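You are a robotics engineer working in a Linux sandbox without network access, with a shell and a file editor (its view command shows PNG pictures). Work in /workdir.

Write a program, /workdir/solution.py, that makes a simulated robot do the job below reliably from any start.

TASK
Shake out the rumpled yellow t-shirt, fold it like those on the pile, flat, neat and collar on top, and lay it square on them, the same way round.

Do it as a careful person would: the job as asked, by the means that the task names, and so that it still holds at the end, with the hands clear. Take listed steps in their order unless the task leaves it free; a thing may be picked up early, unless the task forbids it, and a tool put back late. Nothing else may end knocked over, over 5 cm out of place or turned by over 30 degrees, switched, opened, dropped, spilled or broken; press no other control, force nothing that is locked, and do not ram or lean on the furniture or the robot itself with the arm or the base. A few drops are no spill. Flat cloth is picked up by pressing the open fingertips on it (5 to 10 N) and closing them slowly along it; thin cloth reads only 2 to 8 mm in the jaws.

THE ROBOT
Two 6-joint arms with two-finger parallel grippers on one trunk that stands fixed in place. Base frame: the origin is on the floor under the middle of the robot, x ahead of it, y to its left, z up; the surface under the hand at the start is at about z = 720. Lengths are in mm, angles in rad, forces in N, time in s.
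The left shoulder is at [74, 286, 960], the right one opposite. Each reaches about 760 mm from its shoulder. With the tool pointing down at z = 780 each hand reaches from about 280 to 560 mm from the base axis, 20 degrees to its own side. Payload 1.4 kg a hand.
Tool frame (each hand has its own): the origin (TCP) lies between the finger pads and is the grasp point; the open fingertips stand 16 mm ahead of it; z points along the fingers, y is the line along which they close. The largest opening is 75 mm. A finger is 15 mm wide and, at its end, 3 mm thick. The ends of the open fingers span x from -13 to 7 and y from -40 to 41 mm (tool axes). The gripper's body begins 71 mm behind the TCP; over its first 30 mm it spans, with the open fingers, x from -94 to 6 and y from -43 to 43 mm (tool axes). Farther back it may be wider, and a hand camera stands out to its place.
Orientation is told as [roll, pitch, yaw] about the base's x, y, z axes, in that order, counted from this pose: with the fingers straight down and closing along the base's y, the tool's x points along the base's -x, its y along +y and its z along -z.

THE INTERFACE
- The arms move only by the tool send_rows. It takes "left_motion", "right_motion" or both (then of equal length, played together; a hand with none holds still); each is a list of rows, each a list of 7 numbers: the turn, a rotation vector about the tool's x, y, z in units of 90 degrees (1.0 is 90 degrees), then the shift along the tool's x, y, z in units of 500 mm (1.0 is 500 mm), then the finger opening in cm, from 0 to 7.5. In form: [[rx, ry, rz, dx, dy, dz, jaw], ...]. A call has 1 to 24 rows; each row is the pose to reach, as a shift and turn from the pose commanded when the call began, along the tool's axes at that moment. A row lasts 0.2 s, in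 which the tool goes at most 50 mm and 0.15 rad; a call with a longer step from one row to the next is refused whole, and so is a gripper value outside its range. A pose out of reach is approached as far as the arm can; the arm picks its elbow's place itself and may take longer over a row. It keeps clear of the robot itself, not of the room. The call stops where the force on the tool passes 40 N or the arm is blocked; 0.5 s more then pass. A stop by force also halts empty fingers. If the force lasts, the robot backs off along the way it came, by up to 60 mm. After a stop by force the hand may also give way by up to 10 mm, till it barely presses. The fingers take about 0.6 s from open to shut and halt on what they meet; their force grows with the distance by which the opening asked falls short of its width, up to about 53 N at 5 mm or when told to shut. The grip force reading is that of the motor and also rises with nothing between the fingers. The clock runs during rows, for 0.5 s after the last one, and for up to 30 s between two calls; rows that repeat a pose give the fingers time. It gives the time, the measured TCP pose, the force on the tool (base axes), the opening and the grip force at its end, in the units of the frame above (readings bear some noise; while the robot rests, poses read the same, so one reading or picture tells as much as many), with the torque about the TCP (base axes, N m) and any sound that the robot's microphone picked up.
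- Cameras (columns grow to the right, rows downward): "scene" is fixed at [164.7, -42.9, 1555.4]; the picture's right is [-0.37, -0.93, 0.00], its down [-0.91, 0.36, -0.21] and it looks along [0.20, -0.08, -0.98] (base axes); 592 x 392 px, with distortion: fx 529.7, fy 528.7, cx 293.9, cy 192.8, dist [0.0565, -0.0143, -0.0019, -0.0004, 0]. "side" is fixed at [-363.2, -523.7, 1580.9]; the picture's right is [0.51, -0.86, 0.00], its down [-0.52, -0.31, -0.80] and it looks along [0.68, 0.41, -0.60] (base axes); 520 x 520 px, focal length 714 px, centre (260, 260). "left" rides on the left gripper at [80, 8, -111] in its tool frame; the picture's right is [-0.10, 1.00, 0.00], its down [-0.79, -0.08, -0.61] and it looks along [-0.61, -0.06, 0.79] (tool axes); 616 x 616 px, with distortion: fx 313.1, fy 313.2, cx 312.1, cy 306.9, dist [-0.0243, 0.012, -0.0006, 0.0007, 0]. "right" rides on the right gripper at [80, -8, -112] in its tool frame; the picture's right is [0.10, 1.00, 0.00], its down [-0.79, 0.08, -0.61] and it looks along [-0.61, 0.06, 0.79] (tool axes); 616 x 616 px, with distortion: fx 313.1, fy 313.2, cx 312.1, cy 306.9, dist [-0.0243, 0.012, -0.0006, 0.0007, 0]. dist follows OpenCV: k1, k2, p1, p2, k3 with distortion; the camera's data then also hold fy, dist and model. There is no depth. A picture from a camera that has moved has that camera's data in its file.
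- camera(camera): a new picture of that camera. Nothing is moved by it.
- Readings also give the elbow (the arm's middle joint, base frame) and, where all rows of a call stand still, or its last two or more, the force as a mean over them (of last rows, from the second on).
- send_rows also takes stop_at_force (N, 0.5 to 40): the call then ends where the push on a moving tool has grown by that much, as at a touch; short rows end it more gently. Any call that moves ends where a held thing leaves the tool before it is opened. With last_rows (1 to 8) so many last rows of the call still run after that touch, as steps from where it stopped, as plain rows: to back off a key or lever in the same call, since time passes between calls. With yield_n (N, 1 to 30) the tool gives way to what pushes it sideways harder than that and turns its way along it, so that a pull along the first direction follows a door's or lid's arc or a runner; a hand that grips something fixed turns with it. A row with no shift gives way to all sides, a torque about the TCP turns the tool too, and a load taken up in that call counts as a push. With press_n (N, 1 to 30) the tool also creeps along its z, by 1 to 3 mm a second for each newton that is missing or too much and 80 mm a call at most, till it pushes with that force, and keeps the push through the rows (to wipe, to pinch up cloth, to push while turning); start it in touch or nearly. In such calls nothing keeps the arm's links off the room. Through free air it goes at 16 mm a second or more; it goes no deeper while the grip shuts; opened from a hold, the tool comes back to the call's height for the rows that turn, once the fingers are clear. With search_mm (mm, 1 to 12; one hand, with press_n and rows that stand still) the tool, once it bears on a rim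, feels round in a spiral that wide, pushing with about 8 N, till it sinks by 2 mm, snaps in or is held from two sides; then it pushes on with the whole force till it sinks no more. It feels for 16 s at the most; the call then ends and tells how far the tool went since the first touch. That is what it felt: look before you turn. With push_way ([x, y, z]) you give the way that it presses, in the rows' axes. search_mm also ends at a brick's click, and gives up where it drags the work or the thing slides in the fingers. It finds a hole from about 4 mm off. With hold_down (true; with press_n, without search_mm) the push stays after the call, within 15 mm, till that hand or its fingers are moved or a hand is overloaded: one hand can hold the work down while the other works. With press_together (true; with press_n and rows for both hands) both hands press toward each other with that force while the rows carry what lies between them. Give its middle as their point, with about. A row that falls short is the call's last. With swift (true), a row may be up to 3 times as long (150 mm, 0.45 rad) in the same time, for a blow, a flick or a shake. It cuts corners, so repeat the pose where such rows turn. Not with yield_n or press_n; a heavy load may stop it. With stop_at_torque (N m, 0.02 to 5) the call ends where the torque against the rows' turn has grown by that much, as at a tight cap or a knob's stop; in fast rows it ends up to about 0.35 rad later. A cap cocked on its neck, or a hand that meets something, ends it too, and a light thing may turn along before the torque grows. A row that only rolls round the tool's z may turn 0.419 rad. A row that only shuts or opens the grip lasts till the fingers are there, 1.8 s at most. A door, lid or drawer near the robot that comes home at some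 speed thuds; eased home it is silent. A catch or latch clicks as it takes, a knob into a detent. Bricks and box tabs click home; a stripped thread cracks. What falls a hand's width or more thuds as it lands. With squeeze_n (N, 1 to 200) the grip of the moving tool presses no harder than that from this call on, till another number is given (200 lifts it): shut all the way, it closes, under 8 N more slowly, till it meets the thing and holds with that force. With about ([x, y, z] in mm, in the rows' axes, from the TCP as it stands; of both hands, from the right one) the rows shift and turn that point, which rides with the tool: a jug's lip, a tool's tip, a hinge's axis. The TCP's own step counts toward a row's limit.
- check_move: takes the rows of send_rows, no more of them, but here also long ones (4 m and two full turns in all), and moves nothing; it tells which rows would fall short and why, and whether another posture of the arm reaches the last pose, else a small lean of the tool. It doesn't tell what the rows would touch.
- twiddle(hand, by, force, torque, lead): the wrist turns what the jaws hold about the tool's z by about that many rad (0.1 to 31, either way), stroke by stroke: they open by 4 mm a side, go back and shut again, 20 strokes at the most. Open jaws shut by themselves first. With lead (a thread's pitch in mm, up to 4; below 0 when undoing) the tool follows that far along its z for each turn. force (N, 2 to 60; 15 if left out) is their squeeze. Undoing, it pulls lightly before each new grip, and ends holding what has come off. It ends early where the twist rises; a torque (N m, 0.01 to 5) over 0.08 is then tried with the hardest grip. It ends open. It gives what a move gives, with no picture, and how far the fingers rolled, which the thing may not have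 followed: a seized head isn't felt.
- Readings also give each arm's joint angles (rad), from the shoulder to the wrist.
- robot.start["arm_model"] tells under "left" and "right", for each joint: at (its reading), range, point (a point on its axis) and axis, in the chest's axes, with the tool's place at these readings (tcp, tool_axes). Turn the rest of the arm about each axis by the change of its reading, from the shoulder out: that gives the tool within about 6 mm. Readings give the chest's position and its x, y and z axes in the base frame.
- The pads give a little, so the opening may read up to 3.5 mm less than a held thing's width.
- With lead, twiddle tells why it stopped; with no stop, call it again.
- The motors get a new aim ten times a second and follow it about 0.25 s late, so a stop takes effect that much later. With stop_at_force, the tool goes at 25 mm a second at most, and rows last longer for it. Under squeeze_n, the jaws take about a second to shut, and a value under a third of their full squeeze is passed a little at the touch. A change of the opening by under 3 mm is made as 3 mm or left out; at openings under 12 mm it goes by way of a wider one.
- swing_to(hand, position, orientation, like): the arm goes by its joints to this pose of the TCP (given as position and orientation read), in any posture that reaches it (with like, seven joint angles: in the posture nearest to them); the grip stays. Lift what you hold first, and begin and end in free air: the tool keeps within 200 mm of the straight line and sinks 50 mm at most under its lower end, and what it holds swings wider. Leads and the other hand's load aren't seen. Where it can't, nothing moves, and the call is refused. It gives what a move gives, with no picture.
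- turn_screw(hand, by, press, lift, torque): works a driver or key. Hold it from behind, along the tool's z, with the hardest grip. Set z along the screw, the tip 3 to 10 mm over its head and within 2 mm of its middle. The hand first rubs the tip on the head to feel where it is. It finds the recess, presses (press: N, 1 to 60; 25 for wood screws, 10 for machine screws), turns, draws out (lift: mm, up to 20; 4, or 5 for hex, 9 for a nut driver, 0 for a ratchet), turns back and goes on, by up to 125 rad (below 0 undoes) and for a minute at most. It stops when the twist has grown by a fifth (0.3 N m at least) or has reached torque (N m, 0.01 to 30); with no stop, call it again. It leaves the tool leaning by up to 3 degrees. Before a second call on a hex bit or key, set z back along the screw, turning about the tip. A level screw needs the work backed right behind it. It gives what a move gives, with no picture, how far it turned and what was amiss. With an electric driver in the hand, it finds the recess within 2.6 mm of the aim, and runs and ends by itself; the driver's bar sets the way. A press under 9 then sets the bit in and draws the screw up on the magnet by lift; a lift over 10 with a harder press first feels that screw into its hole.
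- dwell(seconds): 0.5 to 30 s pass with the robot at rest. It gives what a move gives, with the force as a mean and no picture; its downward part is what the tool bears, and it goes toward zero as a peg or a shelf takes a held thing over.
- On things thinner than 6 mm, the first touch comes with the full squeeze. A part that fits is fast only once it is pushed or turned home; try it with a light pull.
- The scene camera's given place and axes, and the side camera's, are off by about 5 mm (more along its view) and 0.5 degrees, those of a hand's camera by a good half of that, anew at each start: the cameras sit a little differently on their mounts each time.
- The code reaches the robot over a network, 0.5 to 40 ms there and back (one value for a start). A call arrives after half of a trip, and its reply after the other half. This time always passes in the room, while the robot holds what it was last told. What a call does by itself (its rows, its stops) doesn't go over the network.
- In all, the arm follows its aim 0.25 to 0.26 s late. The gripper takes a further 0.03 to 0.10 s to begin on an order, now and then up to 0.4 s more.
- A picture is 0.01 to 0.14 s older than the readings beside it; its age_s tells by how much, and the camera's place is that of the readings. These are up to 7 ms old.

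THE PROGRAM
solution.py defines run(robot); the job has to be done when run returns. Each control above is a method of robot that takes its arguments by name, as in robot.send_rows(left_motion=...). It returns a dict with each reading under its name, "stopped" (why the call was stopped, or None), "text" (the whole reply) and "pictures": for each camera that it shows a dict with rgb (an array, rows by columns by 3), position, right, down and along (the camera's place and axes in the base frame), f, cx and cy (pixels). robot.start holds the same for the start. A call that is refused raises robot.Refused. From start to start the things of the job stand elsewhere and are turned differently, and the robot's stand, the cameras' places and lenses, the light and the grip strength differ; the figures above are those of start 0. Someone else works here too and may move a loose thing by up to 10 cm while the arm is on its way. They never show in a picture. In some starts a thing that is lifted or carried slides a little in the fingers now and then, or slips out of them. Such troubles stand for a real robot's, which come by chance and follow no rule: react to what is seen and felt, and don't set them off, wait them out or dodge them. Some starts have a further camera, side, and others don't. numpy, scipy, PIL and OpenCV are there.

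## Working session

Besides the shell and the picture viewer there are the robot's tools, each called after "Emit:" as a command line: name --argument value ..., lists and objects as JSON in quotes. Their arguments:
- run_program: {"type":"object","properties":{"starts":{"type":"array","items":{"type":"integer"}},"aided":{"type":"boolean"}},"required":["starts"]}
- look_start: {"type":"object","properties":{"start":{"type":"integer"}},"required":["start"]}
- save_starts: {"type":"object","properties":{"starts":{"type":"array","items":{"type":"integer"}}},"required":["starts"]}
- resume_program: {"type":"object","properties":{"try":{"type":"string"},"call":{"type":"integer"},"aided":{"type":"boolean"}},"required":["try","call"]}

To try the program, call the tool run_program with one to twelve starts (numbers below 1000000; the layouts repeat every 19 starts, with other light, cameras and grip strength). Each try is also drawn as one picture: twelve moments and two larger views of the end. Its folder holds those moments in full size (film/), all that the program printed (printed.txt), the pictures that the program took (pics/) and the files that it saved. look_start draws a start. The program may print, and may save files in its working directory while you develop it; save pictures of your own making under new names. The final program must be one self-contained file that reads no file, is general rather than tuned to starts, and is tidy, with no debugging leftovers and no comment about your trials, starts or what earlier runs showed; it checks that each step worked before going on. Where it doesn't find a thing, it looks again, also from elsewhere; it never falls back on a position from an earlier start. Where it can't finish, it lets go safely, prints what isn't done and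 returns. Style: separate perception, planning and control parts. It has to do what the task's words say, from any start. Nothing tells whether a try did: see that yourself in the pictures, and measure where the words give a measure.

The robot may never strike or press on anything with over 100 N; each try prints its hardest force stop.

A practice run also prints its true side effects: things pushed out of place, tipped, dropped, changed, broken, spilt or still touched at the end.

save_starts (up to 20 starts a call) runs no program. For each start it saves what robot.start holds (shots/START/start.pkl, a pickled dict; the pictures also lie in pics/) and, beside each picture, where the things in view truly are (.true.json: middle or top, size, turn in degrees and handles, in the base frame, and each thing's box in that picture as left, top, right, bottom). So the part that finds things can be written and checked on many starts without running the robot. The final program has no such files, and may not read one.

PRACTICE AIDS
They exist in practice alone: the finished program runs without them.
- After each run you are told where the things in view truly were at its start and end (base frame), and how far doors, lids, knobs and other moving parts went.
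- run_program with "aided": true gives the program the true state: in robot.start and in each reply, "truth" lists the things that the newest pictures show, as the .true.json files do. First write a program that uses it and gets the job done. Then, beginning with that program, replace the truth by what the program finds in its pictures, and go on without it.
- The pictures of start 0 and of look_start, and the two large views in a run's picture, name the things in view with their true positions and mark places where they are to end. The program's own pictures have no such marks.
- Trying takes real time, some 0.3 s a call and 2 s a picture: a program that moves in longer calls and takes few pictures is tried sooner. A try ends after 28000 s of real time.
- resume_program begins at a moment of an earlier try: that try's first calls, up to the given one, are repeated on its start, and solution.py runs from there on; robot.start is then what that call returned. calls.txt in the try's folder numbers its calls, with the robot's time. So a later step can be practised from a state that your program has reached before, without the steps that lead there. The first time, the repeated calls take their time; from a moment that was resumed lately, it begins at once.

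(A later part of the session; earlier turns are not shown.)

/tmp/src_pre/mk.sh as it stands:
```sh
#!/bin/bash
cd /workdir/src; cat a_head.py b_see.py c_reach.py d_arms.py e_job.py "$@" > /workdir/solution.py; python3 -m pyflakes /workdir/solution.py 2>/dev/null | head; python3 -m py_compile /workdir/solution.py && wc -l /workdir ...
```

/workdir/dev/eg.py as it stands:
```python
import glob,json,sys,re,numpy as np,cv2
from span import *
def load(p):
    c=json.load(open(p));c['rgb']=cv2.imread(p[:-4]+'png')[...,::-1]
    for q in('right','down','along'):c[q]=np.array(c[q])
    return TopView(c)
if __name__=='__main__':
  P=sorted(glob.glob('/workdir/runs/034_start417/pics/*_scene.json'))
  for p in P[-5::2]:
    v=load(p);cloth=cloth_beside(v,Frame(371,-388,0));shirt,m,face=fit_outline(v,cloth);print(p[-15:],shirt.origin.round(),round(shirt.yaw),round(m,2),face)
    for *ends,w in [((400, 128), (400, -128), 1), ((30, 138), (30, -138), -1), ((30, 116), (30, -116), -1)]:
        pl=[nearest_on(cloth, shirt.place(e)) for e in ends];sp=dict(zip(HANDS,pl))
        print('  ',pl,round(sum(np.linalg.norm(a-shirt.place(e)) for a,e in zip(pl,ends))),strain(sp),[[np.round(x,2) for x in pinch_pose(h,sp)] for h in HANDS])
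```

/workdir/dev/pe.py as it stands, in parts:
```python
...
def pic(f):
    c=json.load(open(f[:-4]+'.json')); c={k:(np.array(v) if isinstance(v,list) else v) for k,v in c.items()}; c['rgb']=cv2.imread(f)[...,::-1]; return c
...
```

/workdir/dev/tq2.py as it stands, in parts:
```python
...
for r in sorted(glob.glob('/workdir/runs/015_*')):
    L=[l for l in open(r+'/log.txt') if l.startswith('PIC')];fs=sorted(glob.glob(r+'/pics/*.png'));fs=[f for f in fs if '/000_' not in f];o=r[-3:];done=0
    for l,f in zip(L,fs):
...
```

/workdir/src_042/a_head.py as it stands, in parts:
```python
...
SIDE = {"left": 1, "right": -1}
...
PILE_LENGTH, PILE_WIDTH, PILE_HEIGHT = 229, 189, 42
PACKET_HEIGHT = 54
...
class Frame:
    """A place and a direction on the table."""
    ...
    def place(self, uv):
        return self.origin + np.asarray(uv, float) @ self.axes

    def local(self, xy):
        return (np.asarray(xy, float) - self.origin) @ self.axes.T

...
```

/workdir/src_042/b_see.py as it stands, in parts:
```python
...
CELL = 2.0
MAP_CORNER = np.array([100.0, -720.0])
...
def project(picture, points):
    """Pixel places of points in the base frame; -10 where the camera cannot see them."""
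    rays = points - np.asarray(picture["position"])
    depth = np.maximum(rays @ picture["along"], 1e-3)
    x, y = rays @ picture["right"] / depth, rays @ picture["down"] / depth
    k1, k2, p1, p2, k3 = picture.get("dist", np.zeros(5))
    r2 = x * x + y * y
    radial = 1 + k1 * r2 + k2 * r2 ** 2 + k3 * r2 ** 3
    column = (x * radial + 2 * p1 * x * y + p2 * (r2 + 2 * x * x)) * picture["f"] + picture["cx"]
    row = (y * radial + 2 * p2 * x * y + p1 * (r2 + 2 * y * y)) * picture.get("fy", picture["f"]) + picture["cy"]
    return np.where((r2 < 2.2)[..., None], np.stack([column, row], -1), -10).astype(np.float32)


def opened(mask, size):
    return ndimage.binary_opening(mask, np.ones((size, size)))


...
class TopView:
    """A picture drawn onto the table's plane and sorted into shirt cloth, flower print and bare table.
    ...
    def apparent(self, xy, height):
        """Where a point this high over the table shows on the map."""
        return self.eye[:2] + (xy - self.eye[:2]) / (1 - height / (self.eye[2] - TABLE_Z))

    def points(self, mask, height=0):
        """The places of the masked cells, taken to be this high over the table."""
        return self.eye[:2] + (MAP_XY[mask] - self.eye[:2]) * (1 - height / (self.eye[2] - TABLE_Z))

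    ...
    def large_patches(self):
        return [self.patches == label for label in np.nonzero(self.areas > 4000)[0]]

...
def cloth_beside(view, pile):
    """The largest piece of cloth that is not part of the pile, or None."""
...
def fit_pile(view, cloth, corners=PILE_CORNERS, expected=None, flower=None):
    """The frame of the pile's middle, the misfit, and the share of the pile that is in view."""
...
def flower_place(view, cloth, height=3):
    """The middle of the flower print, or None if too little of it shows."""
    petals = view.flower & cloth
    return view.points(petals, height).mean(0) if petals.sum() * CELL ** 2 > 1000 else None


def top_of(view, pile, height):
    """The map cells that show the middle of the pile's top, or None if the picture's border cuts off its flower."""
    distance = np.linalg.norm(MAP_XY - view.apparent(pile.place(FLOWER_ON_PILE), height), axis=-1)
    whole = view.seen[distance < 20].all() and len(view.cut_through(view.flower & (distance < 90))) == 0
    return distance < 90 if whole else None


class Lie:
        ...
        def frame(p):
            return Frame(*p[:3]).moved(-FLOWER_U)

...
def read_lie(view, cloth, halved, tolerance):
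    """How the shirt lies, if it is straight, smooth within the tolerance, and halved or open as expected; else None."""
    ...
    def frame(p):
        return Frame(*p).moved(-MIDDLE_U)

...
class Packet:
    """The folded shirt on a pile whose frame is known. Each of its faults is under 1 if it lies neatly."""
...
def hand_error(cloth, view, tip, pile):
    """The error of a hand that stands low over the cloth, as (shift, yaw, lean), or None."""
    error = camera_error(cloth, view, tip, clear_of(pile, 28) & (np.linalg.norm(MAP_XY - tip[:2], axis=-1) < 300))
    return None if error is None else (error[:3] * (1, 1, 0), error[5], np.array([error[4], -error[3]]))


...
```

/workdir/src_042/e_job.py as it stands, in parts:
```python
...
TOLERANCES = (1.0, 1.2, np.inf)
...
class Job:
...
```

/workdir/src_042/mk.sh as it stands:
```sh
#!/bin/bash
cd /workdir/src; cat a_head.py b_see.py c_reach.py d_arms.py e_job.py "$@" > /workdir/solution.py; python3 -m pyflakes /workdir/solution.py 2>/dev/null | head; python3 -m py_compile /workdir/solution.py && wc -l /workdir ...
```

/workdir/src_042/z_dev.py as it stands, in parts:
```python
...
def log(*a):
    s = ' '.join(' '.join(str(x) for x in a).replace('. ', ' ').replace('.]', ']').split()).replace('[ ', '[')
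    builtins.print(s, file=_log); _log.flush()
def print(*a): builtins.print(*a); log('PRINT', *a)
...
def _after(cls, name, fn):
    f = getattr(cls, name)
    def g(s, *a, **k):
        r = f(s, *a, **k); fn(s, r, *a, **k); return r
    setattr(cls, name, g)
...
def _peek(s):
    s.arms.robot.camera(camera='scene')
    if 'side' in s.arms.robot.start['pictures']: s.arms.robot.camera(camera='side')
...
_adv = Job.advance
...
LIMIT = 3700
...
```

```bash
cd /workdir/runs; for d in 042_*; do echo -n "$d: "; cat $d/printed.txt | tr '\n' ';'; echo; done; ls 042_start608 042_start608/film 042_start608/pics | head -80; cat ../dev/ck.py; cat ../dev/pe.py
```

```text
042_start608: 
042_start609: 
042_start610: 
042_start611: 
042_start612: 
042_start613: 
042_start614: 
042_start615: 
042_start616: 
042_start617: 
042_start618: 
042_start619: 
042_start608:
calls.txt
film
film.png
pics
printed.txt
solution.py

042_start608/film:
00_0s.png
01_18s.png
02_39s.png
03_56s.png
04_72s.png
05_89s.png
06_105s.png
07_125s.png
08_149s.png
09_175s.png
10_199s.png
11_232s.png

042_start608/pics:
000_left.json
000_left.png
000_right.json
000_right.png
000_scene.json
000_scene.png
000_side.json
000_side.png
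004_right.json
004_right.png
005_scene.json
005_scene.png
008_right.json
008_right.png
013_left.json
013_left.png
014_scene.json
014_scene.png
036_scene.json
036_scene.png
039_right.json
039_right.png
043_right.json
043_right.png
052_right.json
052_right.png
062_right.json
062_right.png
071_right.json
071_right.png
073_scene.json
073_scene.png
076_left.json
076_left.png
081_right.json
081_right.png
082_scene.json
082_scene.png
157_scene.json
157_scene.png
160_right.json
160_right.png
169_right.json
169_right.png
178_right.json
178_right.png
188_right.json
188_right.png
import glob,json,sys,re,numpy as np,cv2
from eg import *
from tr import parse
F=lambda l:Frame(*[float(x) for x in re.search(r'F\((.*?)\)',l)[1].split(',')])
ims=[];W=int(sys.argv[3]);N=int(sys.argv[2]);TAG=sys.argv[4].split(',') if len(sys.argv)>4 else ['check_packet']
for r in sorted(sum([glob.glob('/workdir/runs/'+p) for p in sys.argv[1].split(',')],[])):
    L=open(r+'/log.txt').read().split('\n');P=sorted(glob.glob(r+'/pics/*_scene.json'))[1:];k=-1;pile=None
    for i,l in enumerate(L):
        if 'refined_pile' in l: pile=F(l)
        if l.startswith('PIC') and l.split()[2]=='scene':
            k+=1
            if l.split()[3] in TAG and pile is not None and k<len(P):
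                v=load(P[k]);p=Packet(v,pile)
                g=np.stack(np.mgrid[150:-150:W*1j,150:-150:W*1j],-1);c=(v.apparent(pile.place(g),PACKET_HEIGHT)-MAP_CORNER)/CELL
                im=cv2.remap(v.rgb,c[...,1].astype(np.float32),c[...,0].astype(np.float32),cv2.INTER_CUBIC).clip(0,255).astype(np.uint8)[...,::-1].copy()
                q=lambda u,w:(int((150-w)*W/300),int((150-u)*W/300));cv2.rectangle(im,q(114.5,94.5),q(-114.5,-94.5),(255,255,255),1)
                try: z=parse(l)[0][1]
                except Exception: z=''
                cv2.putText(im,f"{r[-3:]} z{z} ",(2,11),0,.4,(255,255,255),1)
                cv2.putText(im,' '.join(f'{x:.1f}' for x in p.faults.values()),(2,W-4),0,.45,(255,255,255),1);ims.append(im)
ims+=[np.zeros_like(ims[0])]*(-len(ims)%N);cv2.imwrite('/workdir/m1.png',np.vstack([np.hstack(ims[j:j+N]) for j in range(0,len(ims),N)]))
import sys,glob,json,re,numpy as np,cv2
src=''.join(open('/workdir/src/'+f).read() for f in ('a_head.py','b_see.py','c_reach.py','d_arms.py','e_job.py'))
exec(src)
from tr import parse
def pic(f):
    c=json.load(open(f[:-4]+'.json')); c={k:(np.array(v) if isinstance(v,list) else v) for k,v in c.items()}; c['rgb']=cv2.imread(f)[...,::-1]; return c
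def cases(pat):
  for r in sorted(sum((glob.glob('/workdir/runs/'+p+'_*') for p in pat.split(',')),[])):
    L=open(r+'/log.txt').read().split('\n')
    i=next((i for i,l in enumerate(L) if l.startswith('>') and 'fold_sides' in l),None)
    if i is None: continue
    j=max(k for k in range(i) if L[k].startswith('PIC') and ' scene ' in L[k]); k=max(k for k in range(i) if 'fit_pile' in L[k])
    n=sum(l.startswith('PIC') and l.split()[2]=='scene' for l in L[:j+1]); f=sorted(glob.glob(r+'/pics/*_scene.png'))[n:]
    hand=Frame(*map(float,re.search(r'F\((.*?)\)',L[k])[1].split(',')))
    ref=next((l for l in L[i:] if 'refined' in l),'').split('pile')[-1]
    try: t=parse(L[j])
    except Exception: continue
    yield r.split('/')[-1].replace('_start',':'),pic(f[0]),hand,ref,t,L[i:]
if __name__=='__main__':
  for name,p,hand,ref,t,L in cases(sys.argv[1]):
    v=TopView(p); cloth=cloth_beside(v,hand); lie=read_lie(v,cloth)
    fit,m,seen=fit_pile(v,v.cloth,expected=hand)
    room=raster(v.apparent(hand.place(FLOWER_ROOM*1.3+(4,0)),42)); fl=flower_place(v,room,42); cut=len(v.cut_through(v.flower&room))
    vis=v.seen[raster(v.apparent(hand.place([(-120,100),(120,100),(120,-110),(-120,-110)]),30))].mean()
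    tp=np.array(t[1][0][:2]) if len(t)>1 else np.full(2,np.nan); off=lie.frame.at(432)-t[0][3][:2]
    r=lambda a:str(np.round(a).astype(int).tolist()).replace(' ','')
    print(name,'vis%.2f'%vis,'cam',r(off),'hand',r(hand.origin-tp),'fit',r(fit.origin-tp),'flower',fl is not None and r(fl+(14,0)-tp),'cut' if cut else '','yaw h%.0f f%.0f t%.0f'%(hand.yaw,fit.yaw,t[1][1]+90 if len(t)>1 else 99))
```

View /workdir/runs/042_start610/film.png

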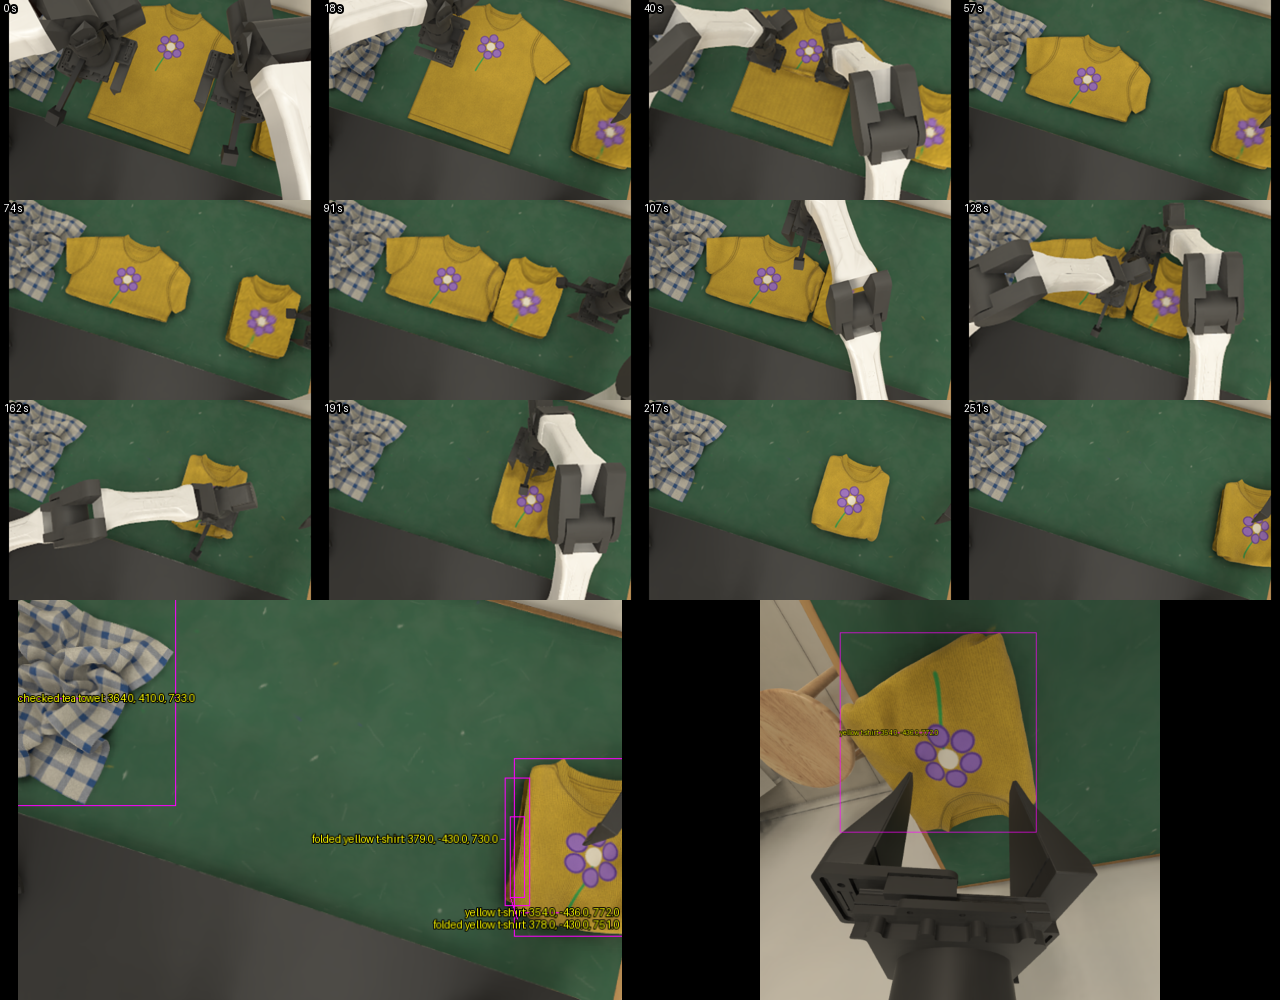

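```bash
cd /workdir/dev; cat > uk.py <<'EOF'
from pe import *
W=int(sys.argv[3]);N=int(sys.argv[2]);ims=[]
for r in sorted(sum([glob.glob('/workdir/runs/'+p) for p in sys.argv[1].split(',')],[])):
    S=sorted(glob.glob(r+'/pics/*_scene.png'))
    v0=TopView(pic(S[-3])); v=TopView(pic(S[-1]))
    cloth=max(v.large_patches(),key=np.sum); pile=Frame(*v.points(cloth,50).mean(0),0)
    for _ in range(2):
        top=top_of(v0,pile,PILE_HEIGHT); fl=None if top is None else flower_place(v0,top,PILE_HEIGHT)
        if fl is not None: pile=fit_pile(v0,v0.cloth,expected=pile,flower=fl)[0]
    p=Packet(v,pile)
    pts=pile.local(v.points(opened(cloth,3),PACKET_HEIGHT))
    g=np.stack(np.mgrid[150:-150:W*1j,150:-150:W*1j],-1);c=(v.apparent(pile.place(g),PACKET_HEIGHT)-MAP_CORNER)/CELL
    im=cv2.remap(v.rgb,c[...,1].astype(np.float32),c[...,0].astype(np.float32),cv2.INTER_CUBIC).clip(0,255).astype(np.uint8)[...,::-1].copy()
    q=lambda u,w:(int((150-w)*W/300),int((150-u)*W/300));cv2.rectangle(im,q(114.5,94.5),q(-114.5,-94.5),(255,255,255),1)
    n=r.split('start')[-1]
    cv2.putText(im,n+('' if fl is not None else ' ?'),(2,11),0,.4,(255,255,255),1); ims.append(im)
    print(n,'pile',pile.origin.round(),round(pile.yaw,1),'u %.0f..%.0f v %.0f..%.0f'%(pts[:,0].min(),pts[:,0].max(),pts[:,1].min(),pts[:,1].max()),'size %.0f x %.0f'%tuple(np.ptp(pts,axis=0)),[round(float(x),2) for x in p.faults.values()])
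ims+=[np.zeros_like(ims[0])]*(-len(ims)%N);cv2.imwrite('/workdir/m1.png',np.vstack([np.hstack(ims[j:j+N]) for j in range(0,len(ims),N)]))
EOF
python3 uk.py '042_*' 4 330
```

```text
608 pile [ 371. -193.] -0.5 u -118..117 v -92..103 size 234 x 194 [0.31, 0.62, 0.92]
609 pile [ 386. -162.] -3.3 u -127..117 v -94..96 size 244 x 190 [0.11, 0.43, -0.06]
610 pile [ 375. -182.] -1.6 u -128..112 v -111..94 size 240 x 205 [0.62, 0.33, 0.6]
611 pile [ 370. -149.] 0.6 u -124..120 v -111..96 size 244 x 207 [0.64, 0.04, -0.09]
612 pile [ 416. -157.] -1.1 u -125..119 v -99..95 size 244 x 195 [0.19, 0.21, 0.15]
613 pile [ 377. -166.] 0.0 u -124..112 v -96..98 size 236 x 195 [0.35, 0.42, -0.0]
614 pile [ 381. -145.] 6.2 u -122..125 v -94..109 size 246 x 203 [0.55, 0.31, 0.42]
615 pile [ 390. -166.] -2.1 u -128..117 v -89..106 size 245 x 195 [0.45, 0.35, 0.01]
616 pile [ 423. -195.] 1.1 u -118..122 v -106..98 size 240 x 204 [0.46, 0.32, 0.07]
617 pile [ 372. -167.] -2.0 u -118..123 v -94..94 size 241 x 188 [0.32, 0.38, 0.18]
618 pile [ 399. -163.] -5.3 u -121..118 v -87..104 size 239 x 191 [0.35, 0.32, 0.33]
619 pile [ 465. -198.] -10.1 u -125..121 v -101..96 size 246 x 197 [0.26, 0.3, 0.15]
```

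View /workdir/m1.png

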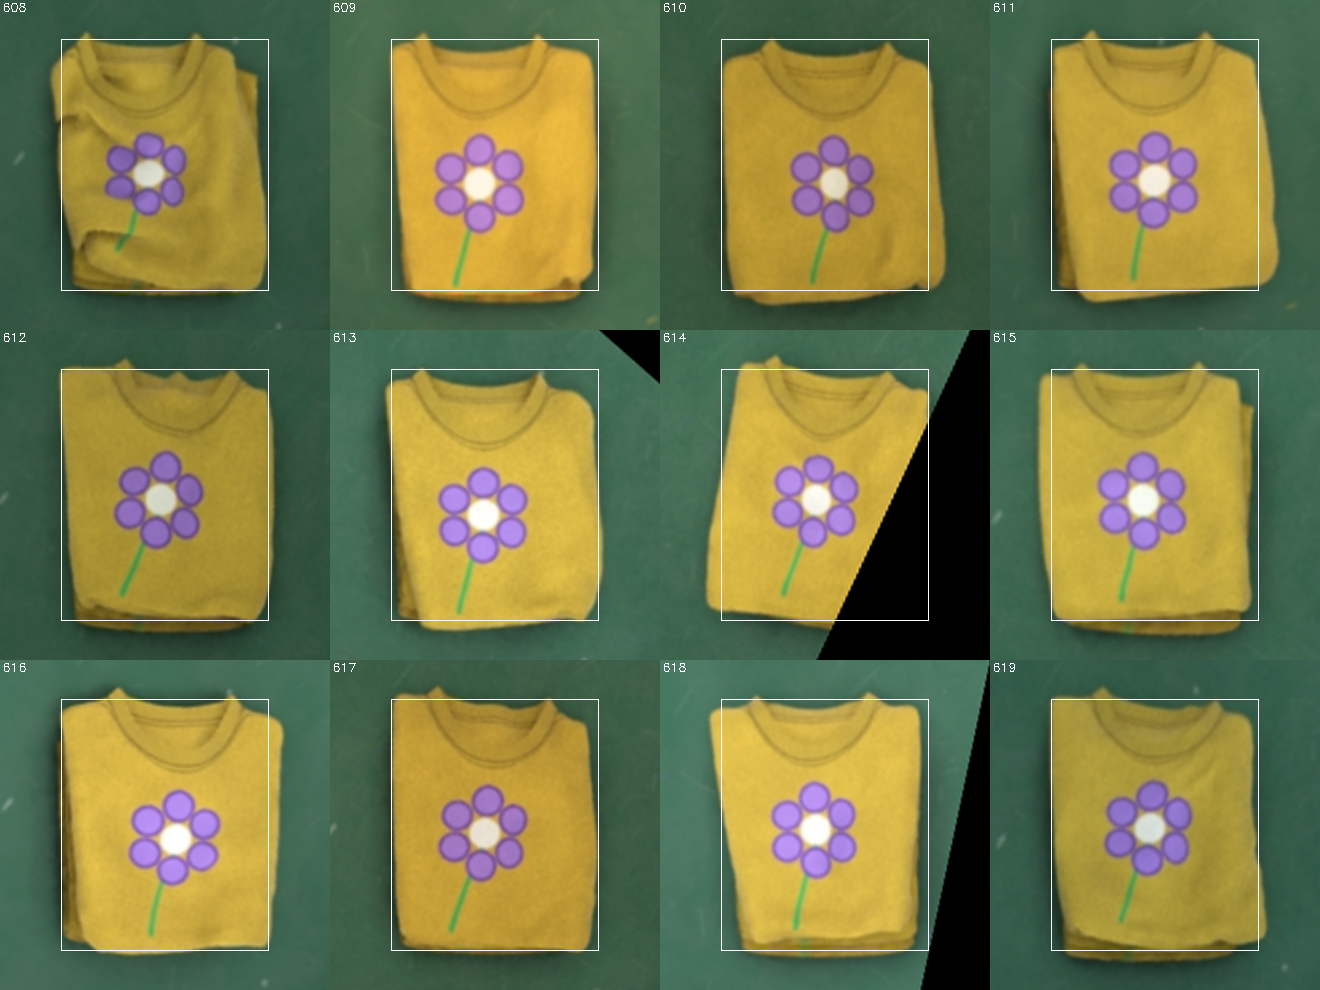

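```bash
cd /workdir/dev; cat > ue.py <<'EOF'
import glob,sys,cv2,numpy as np
N=int(sys.argv[2]);W=int(sys.argv[3]);ims=[]
for r in sorted(sum([glob.glob('/workdir/runs/'+p) for p in sys.argv[1].split(',')],[])):
    im=cv2.imread(r+'/film.png')[600:1000,740:1180]
    im=cv2.resize(im,(W,W*400//440),interpolation=cv2.INTER_AREA); cv2.putText(im,r.split('start')[-1],(2,14),0,.5,(255,255,255),1); ims.append(im)
ims+=[np.zeros_like(ims[0])]*(-len(ims)%N);cv2.imwrite('/workdir/m1.png',np.vstack([np.hstack(ims[j:j+N]) for j in range(0,len(ims),N)]))
EOF
python3 ue.py '042_*' 4 330
```

```text
(no output)
```

View /workdir/m1.png

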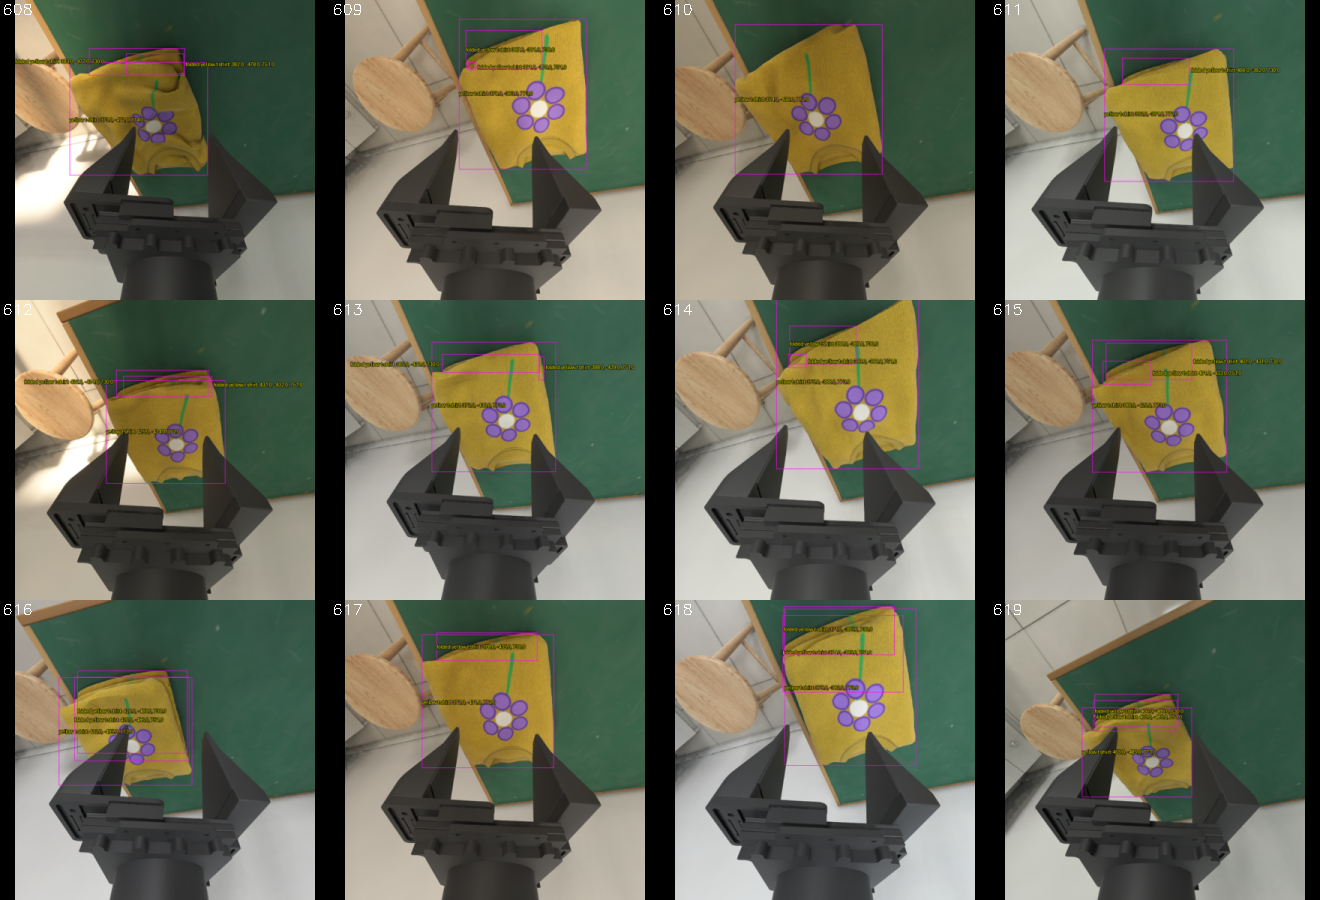

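```bash
cd /workdir/runs/042_start608; sed -n '78,160p' calls.txt | cut -c1-110 | awk '{printf "%s; ", $0} END {print ""}' | cut -c1-2500; python3 - <<'EOF'
import cv2,numpy as np,glob
f=['pics/073_scene.png']+sorted(glob.glob('film/*'))[6:11]
ims=[cv2.imread(x) for x in f]
ims=[cv2.resize(i,(592,392)) for i in ims]
for i,x in zip(ims,f): cv2.putText(i,x,(2,14),0,.5,(255,255,255),1)
cv2.imwrite('/workdir/m1.png',np.vstack([np.hstack(ims[j:j+2]) for j in (0,2,4)]))
EOF
```

```text
78 118.6 s send_rows; 79 119.9 s send_rows; 80 125.4 s send_rows; 81 126.5 s send_rows; 82 130.8 s send_rows; 83 132.1 s dwell; 84 136.0 s send_rows; 85 139.1 s send_rows; 86 140.4 s dwell; 87 141.4 s send_rows; 88 143.6 s send_rows; 89 144.5 s send_rows; 90 148.6 s send_rows; 91 149.9 s send_rows; 92 151.1 s send_rows; 93 152.4 s send_rows; 94 153.7 s send_rows; 95 154.8 s send_rows; 96 155.9 s send_rows; 97 157.1 s send_rows; 98 158.4 s send_rows; 99 159.7 s send_rows; 100 160.8 s send_rows; 101 161.7 s send_rows; 102 162.8 s send_rows; 103 164.2 s send_rows; 104 165.5 s send_rows; 105 166.6 s send_rows; 106 167.5 s send_rows; 107 168.7 s send_rows; 108 170.0 s send_rows; 109 171.3 s send_rows; 110 172.4 s send_rows; 111 173.5 s send_rows; 112 174.6 s send_rows; 113 175.9 s send_rows; 114 177.3 s send_rows; 115 178.6 s send_rows; 116 179.7 s send_rows; 117 180.6 s send_rows; 118 181.7 s send_rows; 119 183.1 s send_rows; 120 184.4 s send_rows; 121 185.5 s send_rows; 122 186.4 s send_rows; 123 187.5 s send_rows; 124 188.8 s send_rows; 125 190.2 s send_rows; 126 191.3 s send_rows; 127 192.2 s send_rows; 128 193.3 s send_rows; 129 194.6 s send_rows; 130 195.9 s send_rows; 131 197.0 s send_rows; 132 198.6 s send_rows; 133 198.6 s camera; 134 202.2 s send_rows; 135 203.5 s dwell; 136 203.5 s camera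; 137 204.9 s send_rows; 138 205.9 s send_rows; 139 207.0 s send_rows; 140 208.1 s send_rows; 141 209.2 s send_rows; 142 209.9 s send_rows; 143 211.2 s dwell; 144 211.2 s camera; 145 212.6 s send_rows; 146 213.6 s send_rows; 147 214.5 s send_rows; 148 215.4 s send_rows; 149 216.3 s send_rows; 150 217.4 s send_rows; 151 218.1 s send_rows; 152 219.4 s dwell; 153 219.4 s camera; 154 220.8 s send_rows; 155 221.8 s send_rows; 156 222.9 s send_rows; 157 224.0 s send_rows; 158 224.9 s send_rows; 159 226.0 s send_rows; 160 226.8 s send_rows; 
```

View /workdir/m1.png

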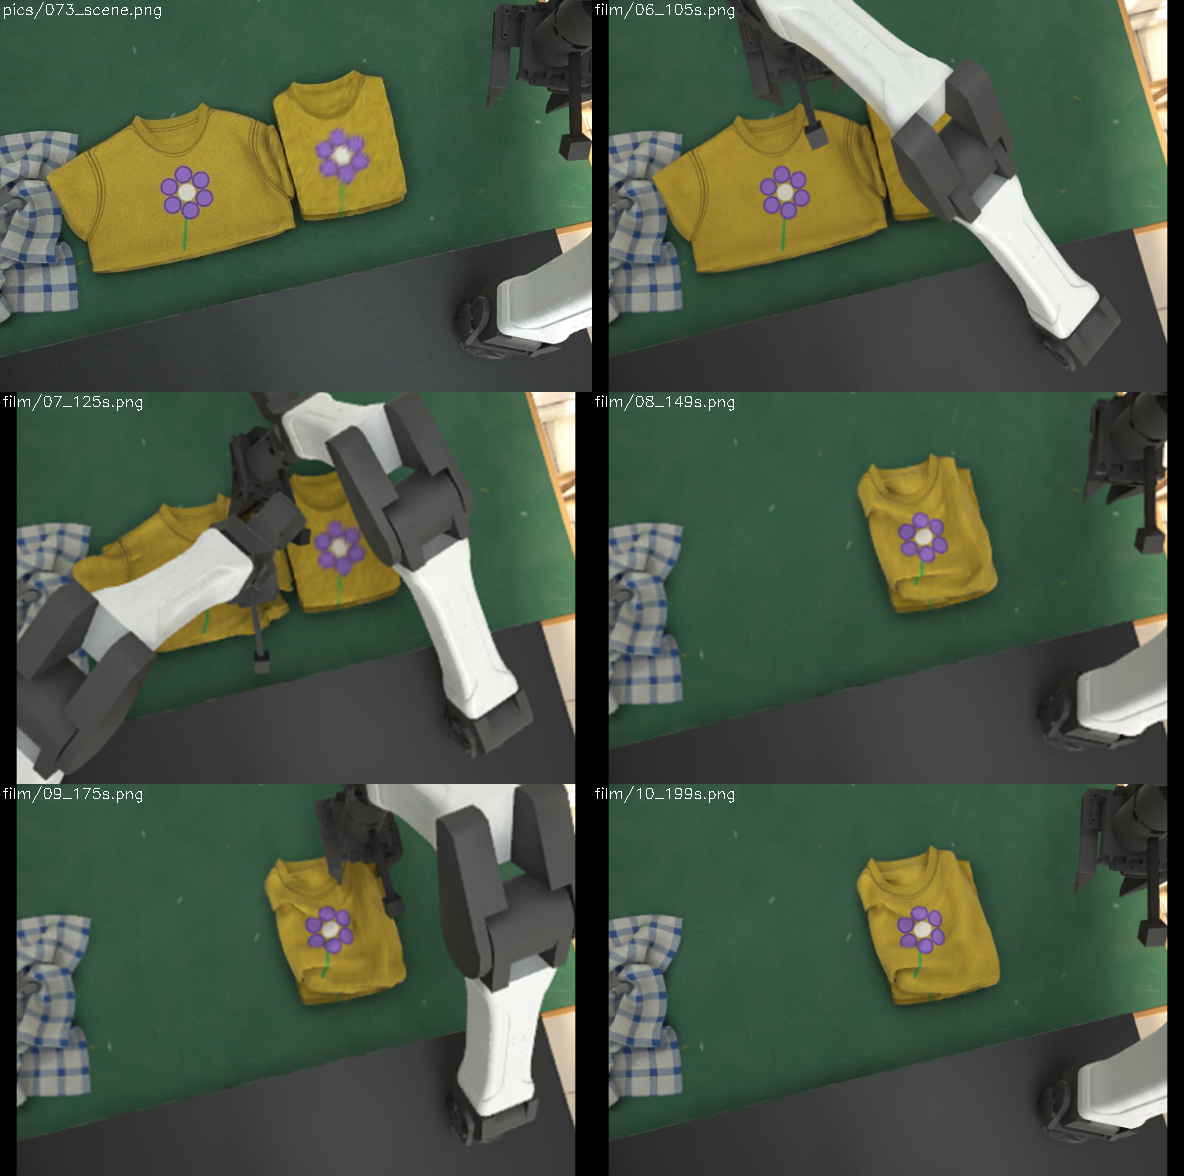

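```bash
cd /workdir/dev; cat > uh.py <<'EOF'
from pe import *
r0=lambda a:str(np.round(a,0).astype(int).tolist()).replace(' ','')
for r in sorted(sum([glob.glob('/workdir/runs/'+p) for p in sys.argv[1].split(',')],[])):
    S=sorted(glob.glob(r+'/pics/*_scene.png')); A=sorted(glob.glob(r+'/pics/*.png')); i=A.index(S[-3])
    v0=TopView(pic(S[-3])); v=TopView(pic(S[-1]))
    cloth=max(v.large_patches(),key=np.sum); pile=Frame(*v.points(cloth,50).mean(0),0)
    for _ in range(2):
        top=top_of(v0,pile,PILE_HEIGHT); fl=None if top is None else flower_place(v0,top,PILE_HEIGHT)
        if fl is not None: pile=fit_pile(v0,v0.cloth,expected=pile,flower=fl)[0]
    cloth=cloth_beside(v0,pile); lie=read_lie(v0,cloth,True,.15); o=''
    for f in A[i+1:A.index(S[-2])]:
        h=f.split('_')[-1][:-4]; p=pic(f); s=SIDE[h]
        C=np.array([[-.1*s,1,0],[-.79,-.08*s,-.61],[-.61,-.06*s,.79]]); Q=np.array([p['right'],p['down'],p['along']]).T@np.linalg.inv(C.T)
        tip=p['position']-Q@[80,8*s,-111.5-16]; e=hand_error(cloth,TopView(p,240),tip,pile)
        o+=f' {h[0]} '+('None' if e is None else f'{r0(e[0][:2])} yaw{e[1]:.1f} lean{e[2].round(1)}')
    print(r.split('start')[-1],'lie',r0(lie.frame.origin),'%.1f e%.0f m%.3f'%(lie.frame.yaw,lie.near_edge,lie.misfit),'pile',r0(pile.origin),o)
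EOF
python3 uh.py '042_*'
```

```text
608 lie [40,67] -0.4 e209 m0.012 pile [371,-193]  l [3,9] yaw5.2 lean[-0.7  2.4] r [5,2] yaw0.8 lean[-1.   0.8]
609 lie [44,108] -0.7 e205 m0.010 pile [386,-162]  l [-5,18] yaw1.7 lean[0.5 0.7] r [1,18] yaw-3.9 lean[-2.1  1.9]
610 lie [45,79] 0.6 e206 m0.007 pile [375,-182]  l [1,11] yaw-1.2 lean[-0.9 -0.5] r [-4,-5] yaw-1.2 lean[2.8 2.9]
611 lie [43,100] 0.6 e206 m0.011 pile [370,-149]  l [0,19] yaw-2.9 lean[-2.6 -0.5] r [-1,14] yaw1.3 lean[0.1 4.3]
612 lie [37,95] 0.5 e210 m0.010 pile [416,-157]  l [0,27] yaw-3.0 lean[-1.3 -2.2] r [-3,17] yaw-0.9 lean[-1.3 -0.4]
613 lie [35,85] 1.9 e212 m0.015 pile [377,-166]  l [3,19] yaw-2.4 lean[ 0.4 -0.3] r [-3,2] yaw1.7 lean[-2.6  1.9]
614 lie [42,102] 1.6 e211 m0.014 pile [381,-145]  l [-18,5] yaw1.0 lean[-4.   4.2] r [-6,23] yaw-4.0 lean[-0.7 -0.5]
615 lie [37,120] -2.9 e213 m0.006 pile [390,-166]  l [2,-2] yaw2.9 lean[-4.   1.9] r [5,8] yaw-1.2 lean[-3.6 -1.9]
616 lie [45,47] 2.3 e205 m0.008 pile [423,-195]  l [-10,0] yaw0.1 lean[ 1.7 -2.5] l [3,21] yaw0.8 lean[ 1.3 -5.7] r None
617 lie [37,103] -0.7 e214 m0.006 pile [372,-167]  l [-3,3] yaw0.8 lean[-2.2 -0.7] r [-6,4] yaw-1.5 lean[-1.6  1.7]
618 lie [40,113] -1.7 e217 m0.013 pile [399,-163]  l [17,33] yaw1.6 lean[ 5.  -4.3] r [7,5] yaw-3.5 lean[-2.4  0.9]
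619 lie [90,63] 0.2 e209 m0.013 pile [465,-198]  l [10,9] yaw4.5 lean[-1.9 -0.2] r [8,6] yaw-7.2 lean[ 0.3 -1.6]
```

```bash
cd /workdir/dev; cat hs.py; grep -hE "edge_grasp|corner_grasp|fit_outline|^> .*(halve|unpack)" ../runs/041_start550/log.txt | cut -c1-130 | sed 's/array//g; s/  = //' | tr '\n' ';'
```

```text
import glob,json,sys,re,numpy as np,cv2
from span import *
rows=[];W=int(sys.argv[2]) if len(sys.argv)>2 else 200;N=int(sys.argv[3]) if len(sys.argv)>3 else 8
for r in sorted(sum([glob.glob('/workdir/runs/'+p) for p in sys.argv[1].split(',')],[])):
    L=open(r+'/log.txt').read().split('\n');P=sorted(glob.glob(r+'/pics/*_scene.json'))[1:];k=-1;ims=[]
    for i,l in enumerate(L):
        if l.startswith('PIC') and l.split()[2]=='scene':
            k+=1
            if l.split()[3] in('see_shirt','end') and k<len(P):
                c=json.load(open(P[k]));c['rgb']=cv2.imread(P[k][:-4]+'png')[...,::-1]
                for q in('right','down','along'):c[q]=np.array(c[q])
                im=np.ascontiguousarray(TopView(c).rgb.astype(np.uint8)[...,::-1])
                nx=[m for m in L[i+1:i+8] if m.startswith('>')][:1];g=[m for m in L[i+1:i+7] if '_grasp' in m and 'None' not in m][:1]
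                for h,x,y in re.findall(r"'(\w)\w+': array\(\[ ?(-?\d+)\.?, +(-?\d+)",g[0] if g else ''):
                    cv2.circle(im,(int((int(y)+720)/2),int((int(x)-100)/2)),7,(0,0,255) if h=='r' else (255,0,0),-1)
                im=cv2.resize(im[20:370,130:570][::-1,::-1],(W,W*350//440),interpolation=cv2.INTER_AREA)
                cv2.putText(im,r[-3:]+' '+(nx[0].split()[2][:6] if nx else '')+(' E' if g and 'edge' in g[0] else ''),(2,11),0,.38,(255,255,255),1);ims.append(im)
    ims+=[np.zeros_like(ims[0])]*(-len(ims)%N);rows+=[np.hstack(ims[j:j+N]) for j in range(0,len(ims),N)]
cv2.imwrite('/workdir/m1.png',np.vstack(rows))
= edge_grasp None;= corner_grasp {'left': ([207., 96])};= edge_grasp None;= corner_grasp {'left': ([229., 161]), 'right': ([528., -23])};= edge_grasp None;= corner_grasp {'left': ([244., 185]), 'right': ([383., -35])};= edge_grasp None;= corner_grasp {'left': ([253., 139]), 'right': ([441., -189])};= edge_grasp None;= corner_grasp {'left': ([490., -82]), 'right': ([232., -201])};= fit_outline F(297,-205,76.0) m0.17 face-1;= edge_grasp ({'left': ([508., 136]), 'right': ([280., 186])}, [1, 470]);= fit_outline F(286,68,-3.9) m0.32 face1;= edge_grasp None;= corner_grasp {'left': ([636., 161]), 'right': ([360., 121])};= fit_outline F(292,-226,71.9) m0.24 face1;= edge_grasp ({'left': ([298., 170]), 'right': ([528., 106])}, [1, 470]);= fit_outline F(294,59,-10.1) m0.20 face1;= edge_grasp ({'left': ([344., 164]), 'right': ([310., -60])}, [-1, 470]);> 254 shake_and_halve Lie0 F(196,28,0.6) e21 m0.061 fl[303 -1] real 3646;
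```

```bash
cd /workdir/dev; python3 hs.py '041_start550,040_start474,040_start511,041_start509,041_start531,041_start569' 190 8
```

```text
(no output)
```

View /workdir/m1.png

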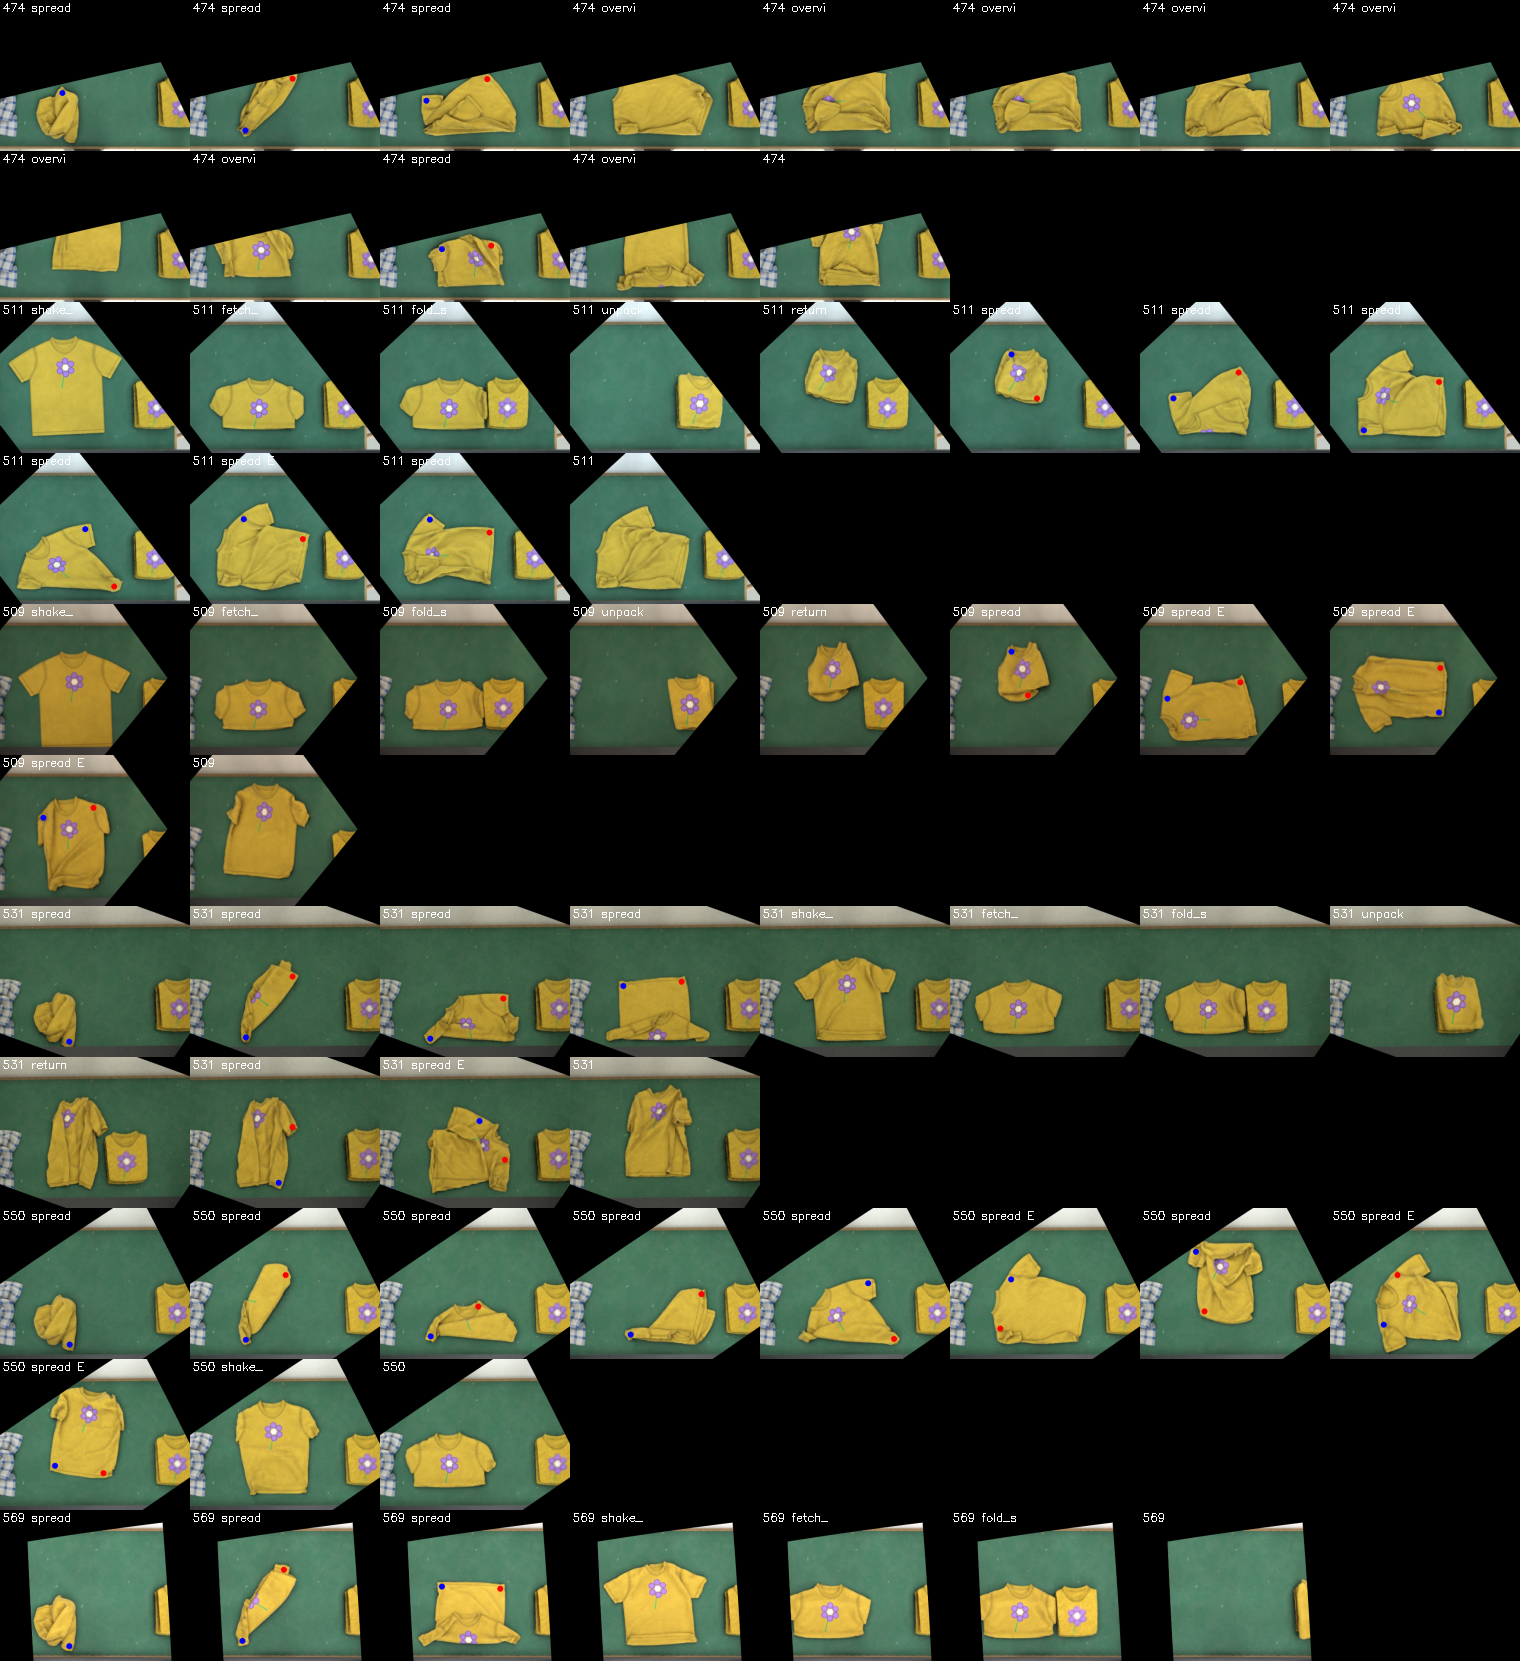

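```bash
cd /workdir/src; cat > v1.py <<'EOF'

def setup(robot):
    import os
    s = os.getcwd().split('_start')[-1]
    s = int(s) if s.isdigit() else -1
    globals().update(VARS.get(s, {})); log('V', s, VARS.get(s))
A = dict(TAG='A', TOLERANCES=(99, 99), LIMIT=2400)
H = dict(TAG='H', TOLERANCES=(99, 99), LIMIT=3300)
R = dict(TAG='R', TOLERANCES=(0, 99), LIMIT=3700)
VARS = {**{s: A for s in (608, 3014, 3015, 3016)}, **{s: H for s in (607, 645, 664, 683, 702, 721, 740, 759)}, 1: globals()[__import__('os').environ.get('V', 'A')]}
def _carried(s, r, *a):
    _STEP.append('carried'); _peek(s); _STEP.pop()
_after(Job, 'carry_crease', _carried)
def _advance2(s):
    if time.time() - _T0 > LIMIT + 500 * s.halved + 300 * (s.halved and s.fetched): log('TIME UP'); return True
    return _adv(s)
Job.advance = _advance2
EOF
bash mk.sh z_dev.py v1.py; V=A python3 fake.py "((326,-96,-1),(471,-488,0))" 2>&1 | tail -3
```

```text
1293 /workdir/solution.py
Fold 1 is not quite neat: it bulges
F(444,-487,0.0) 180.59999999999985
```

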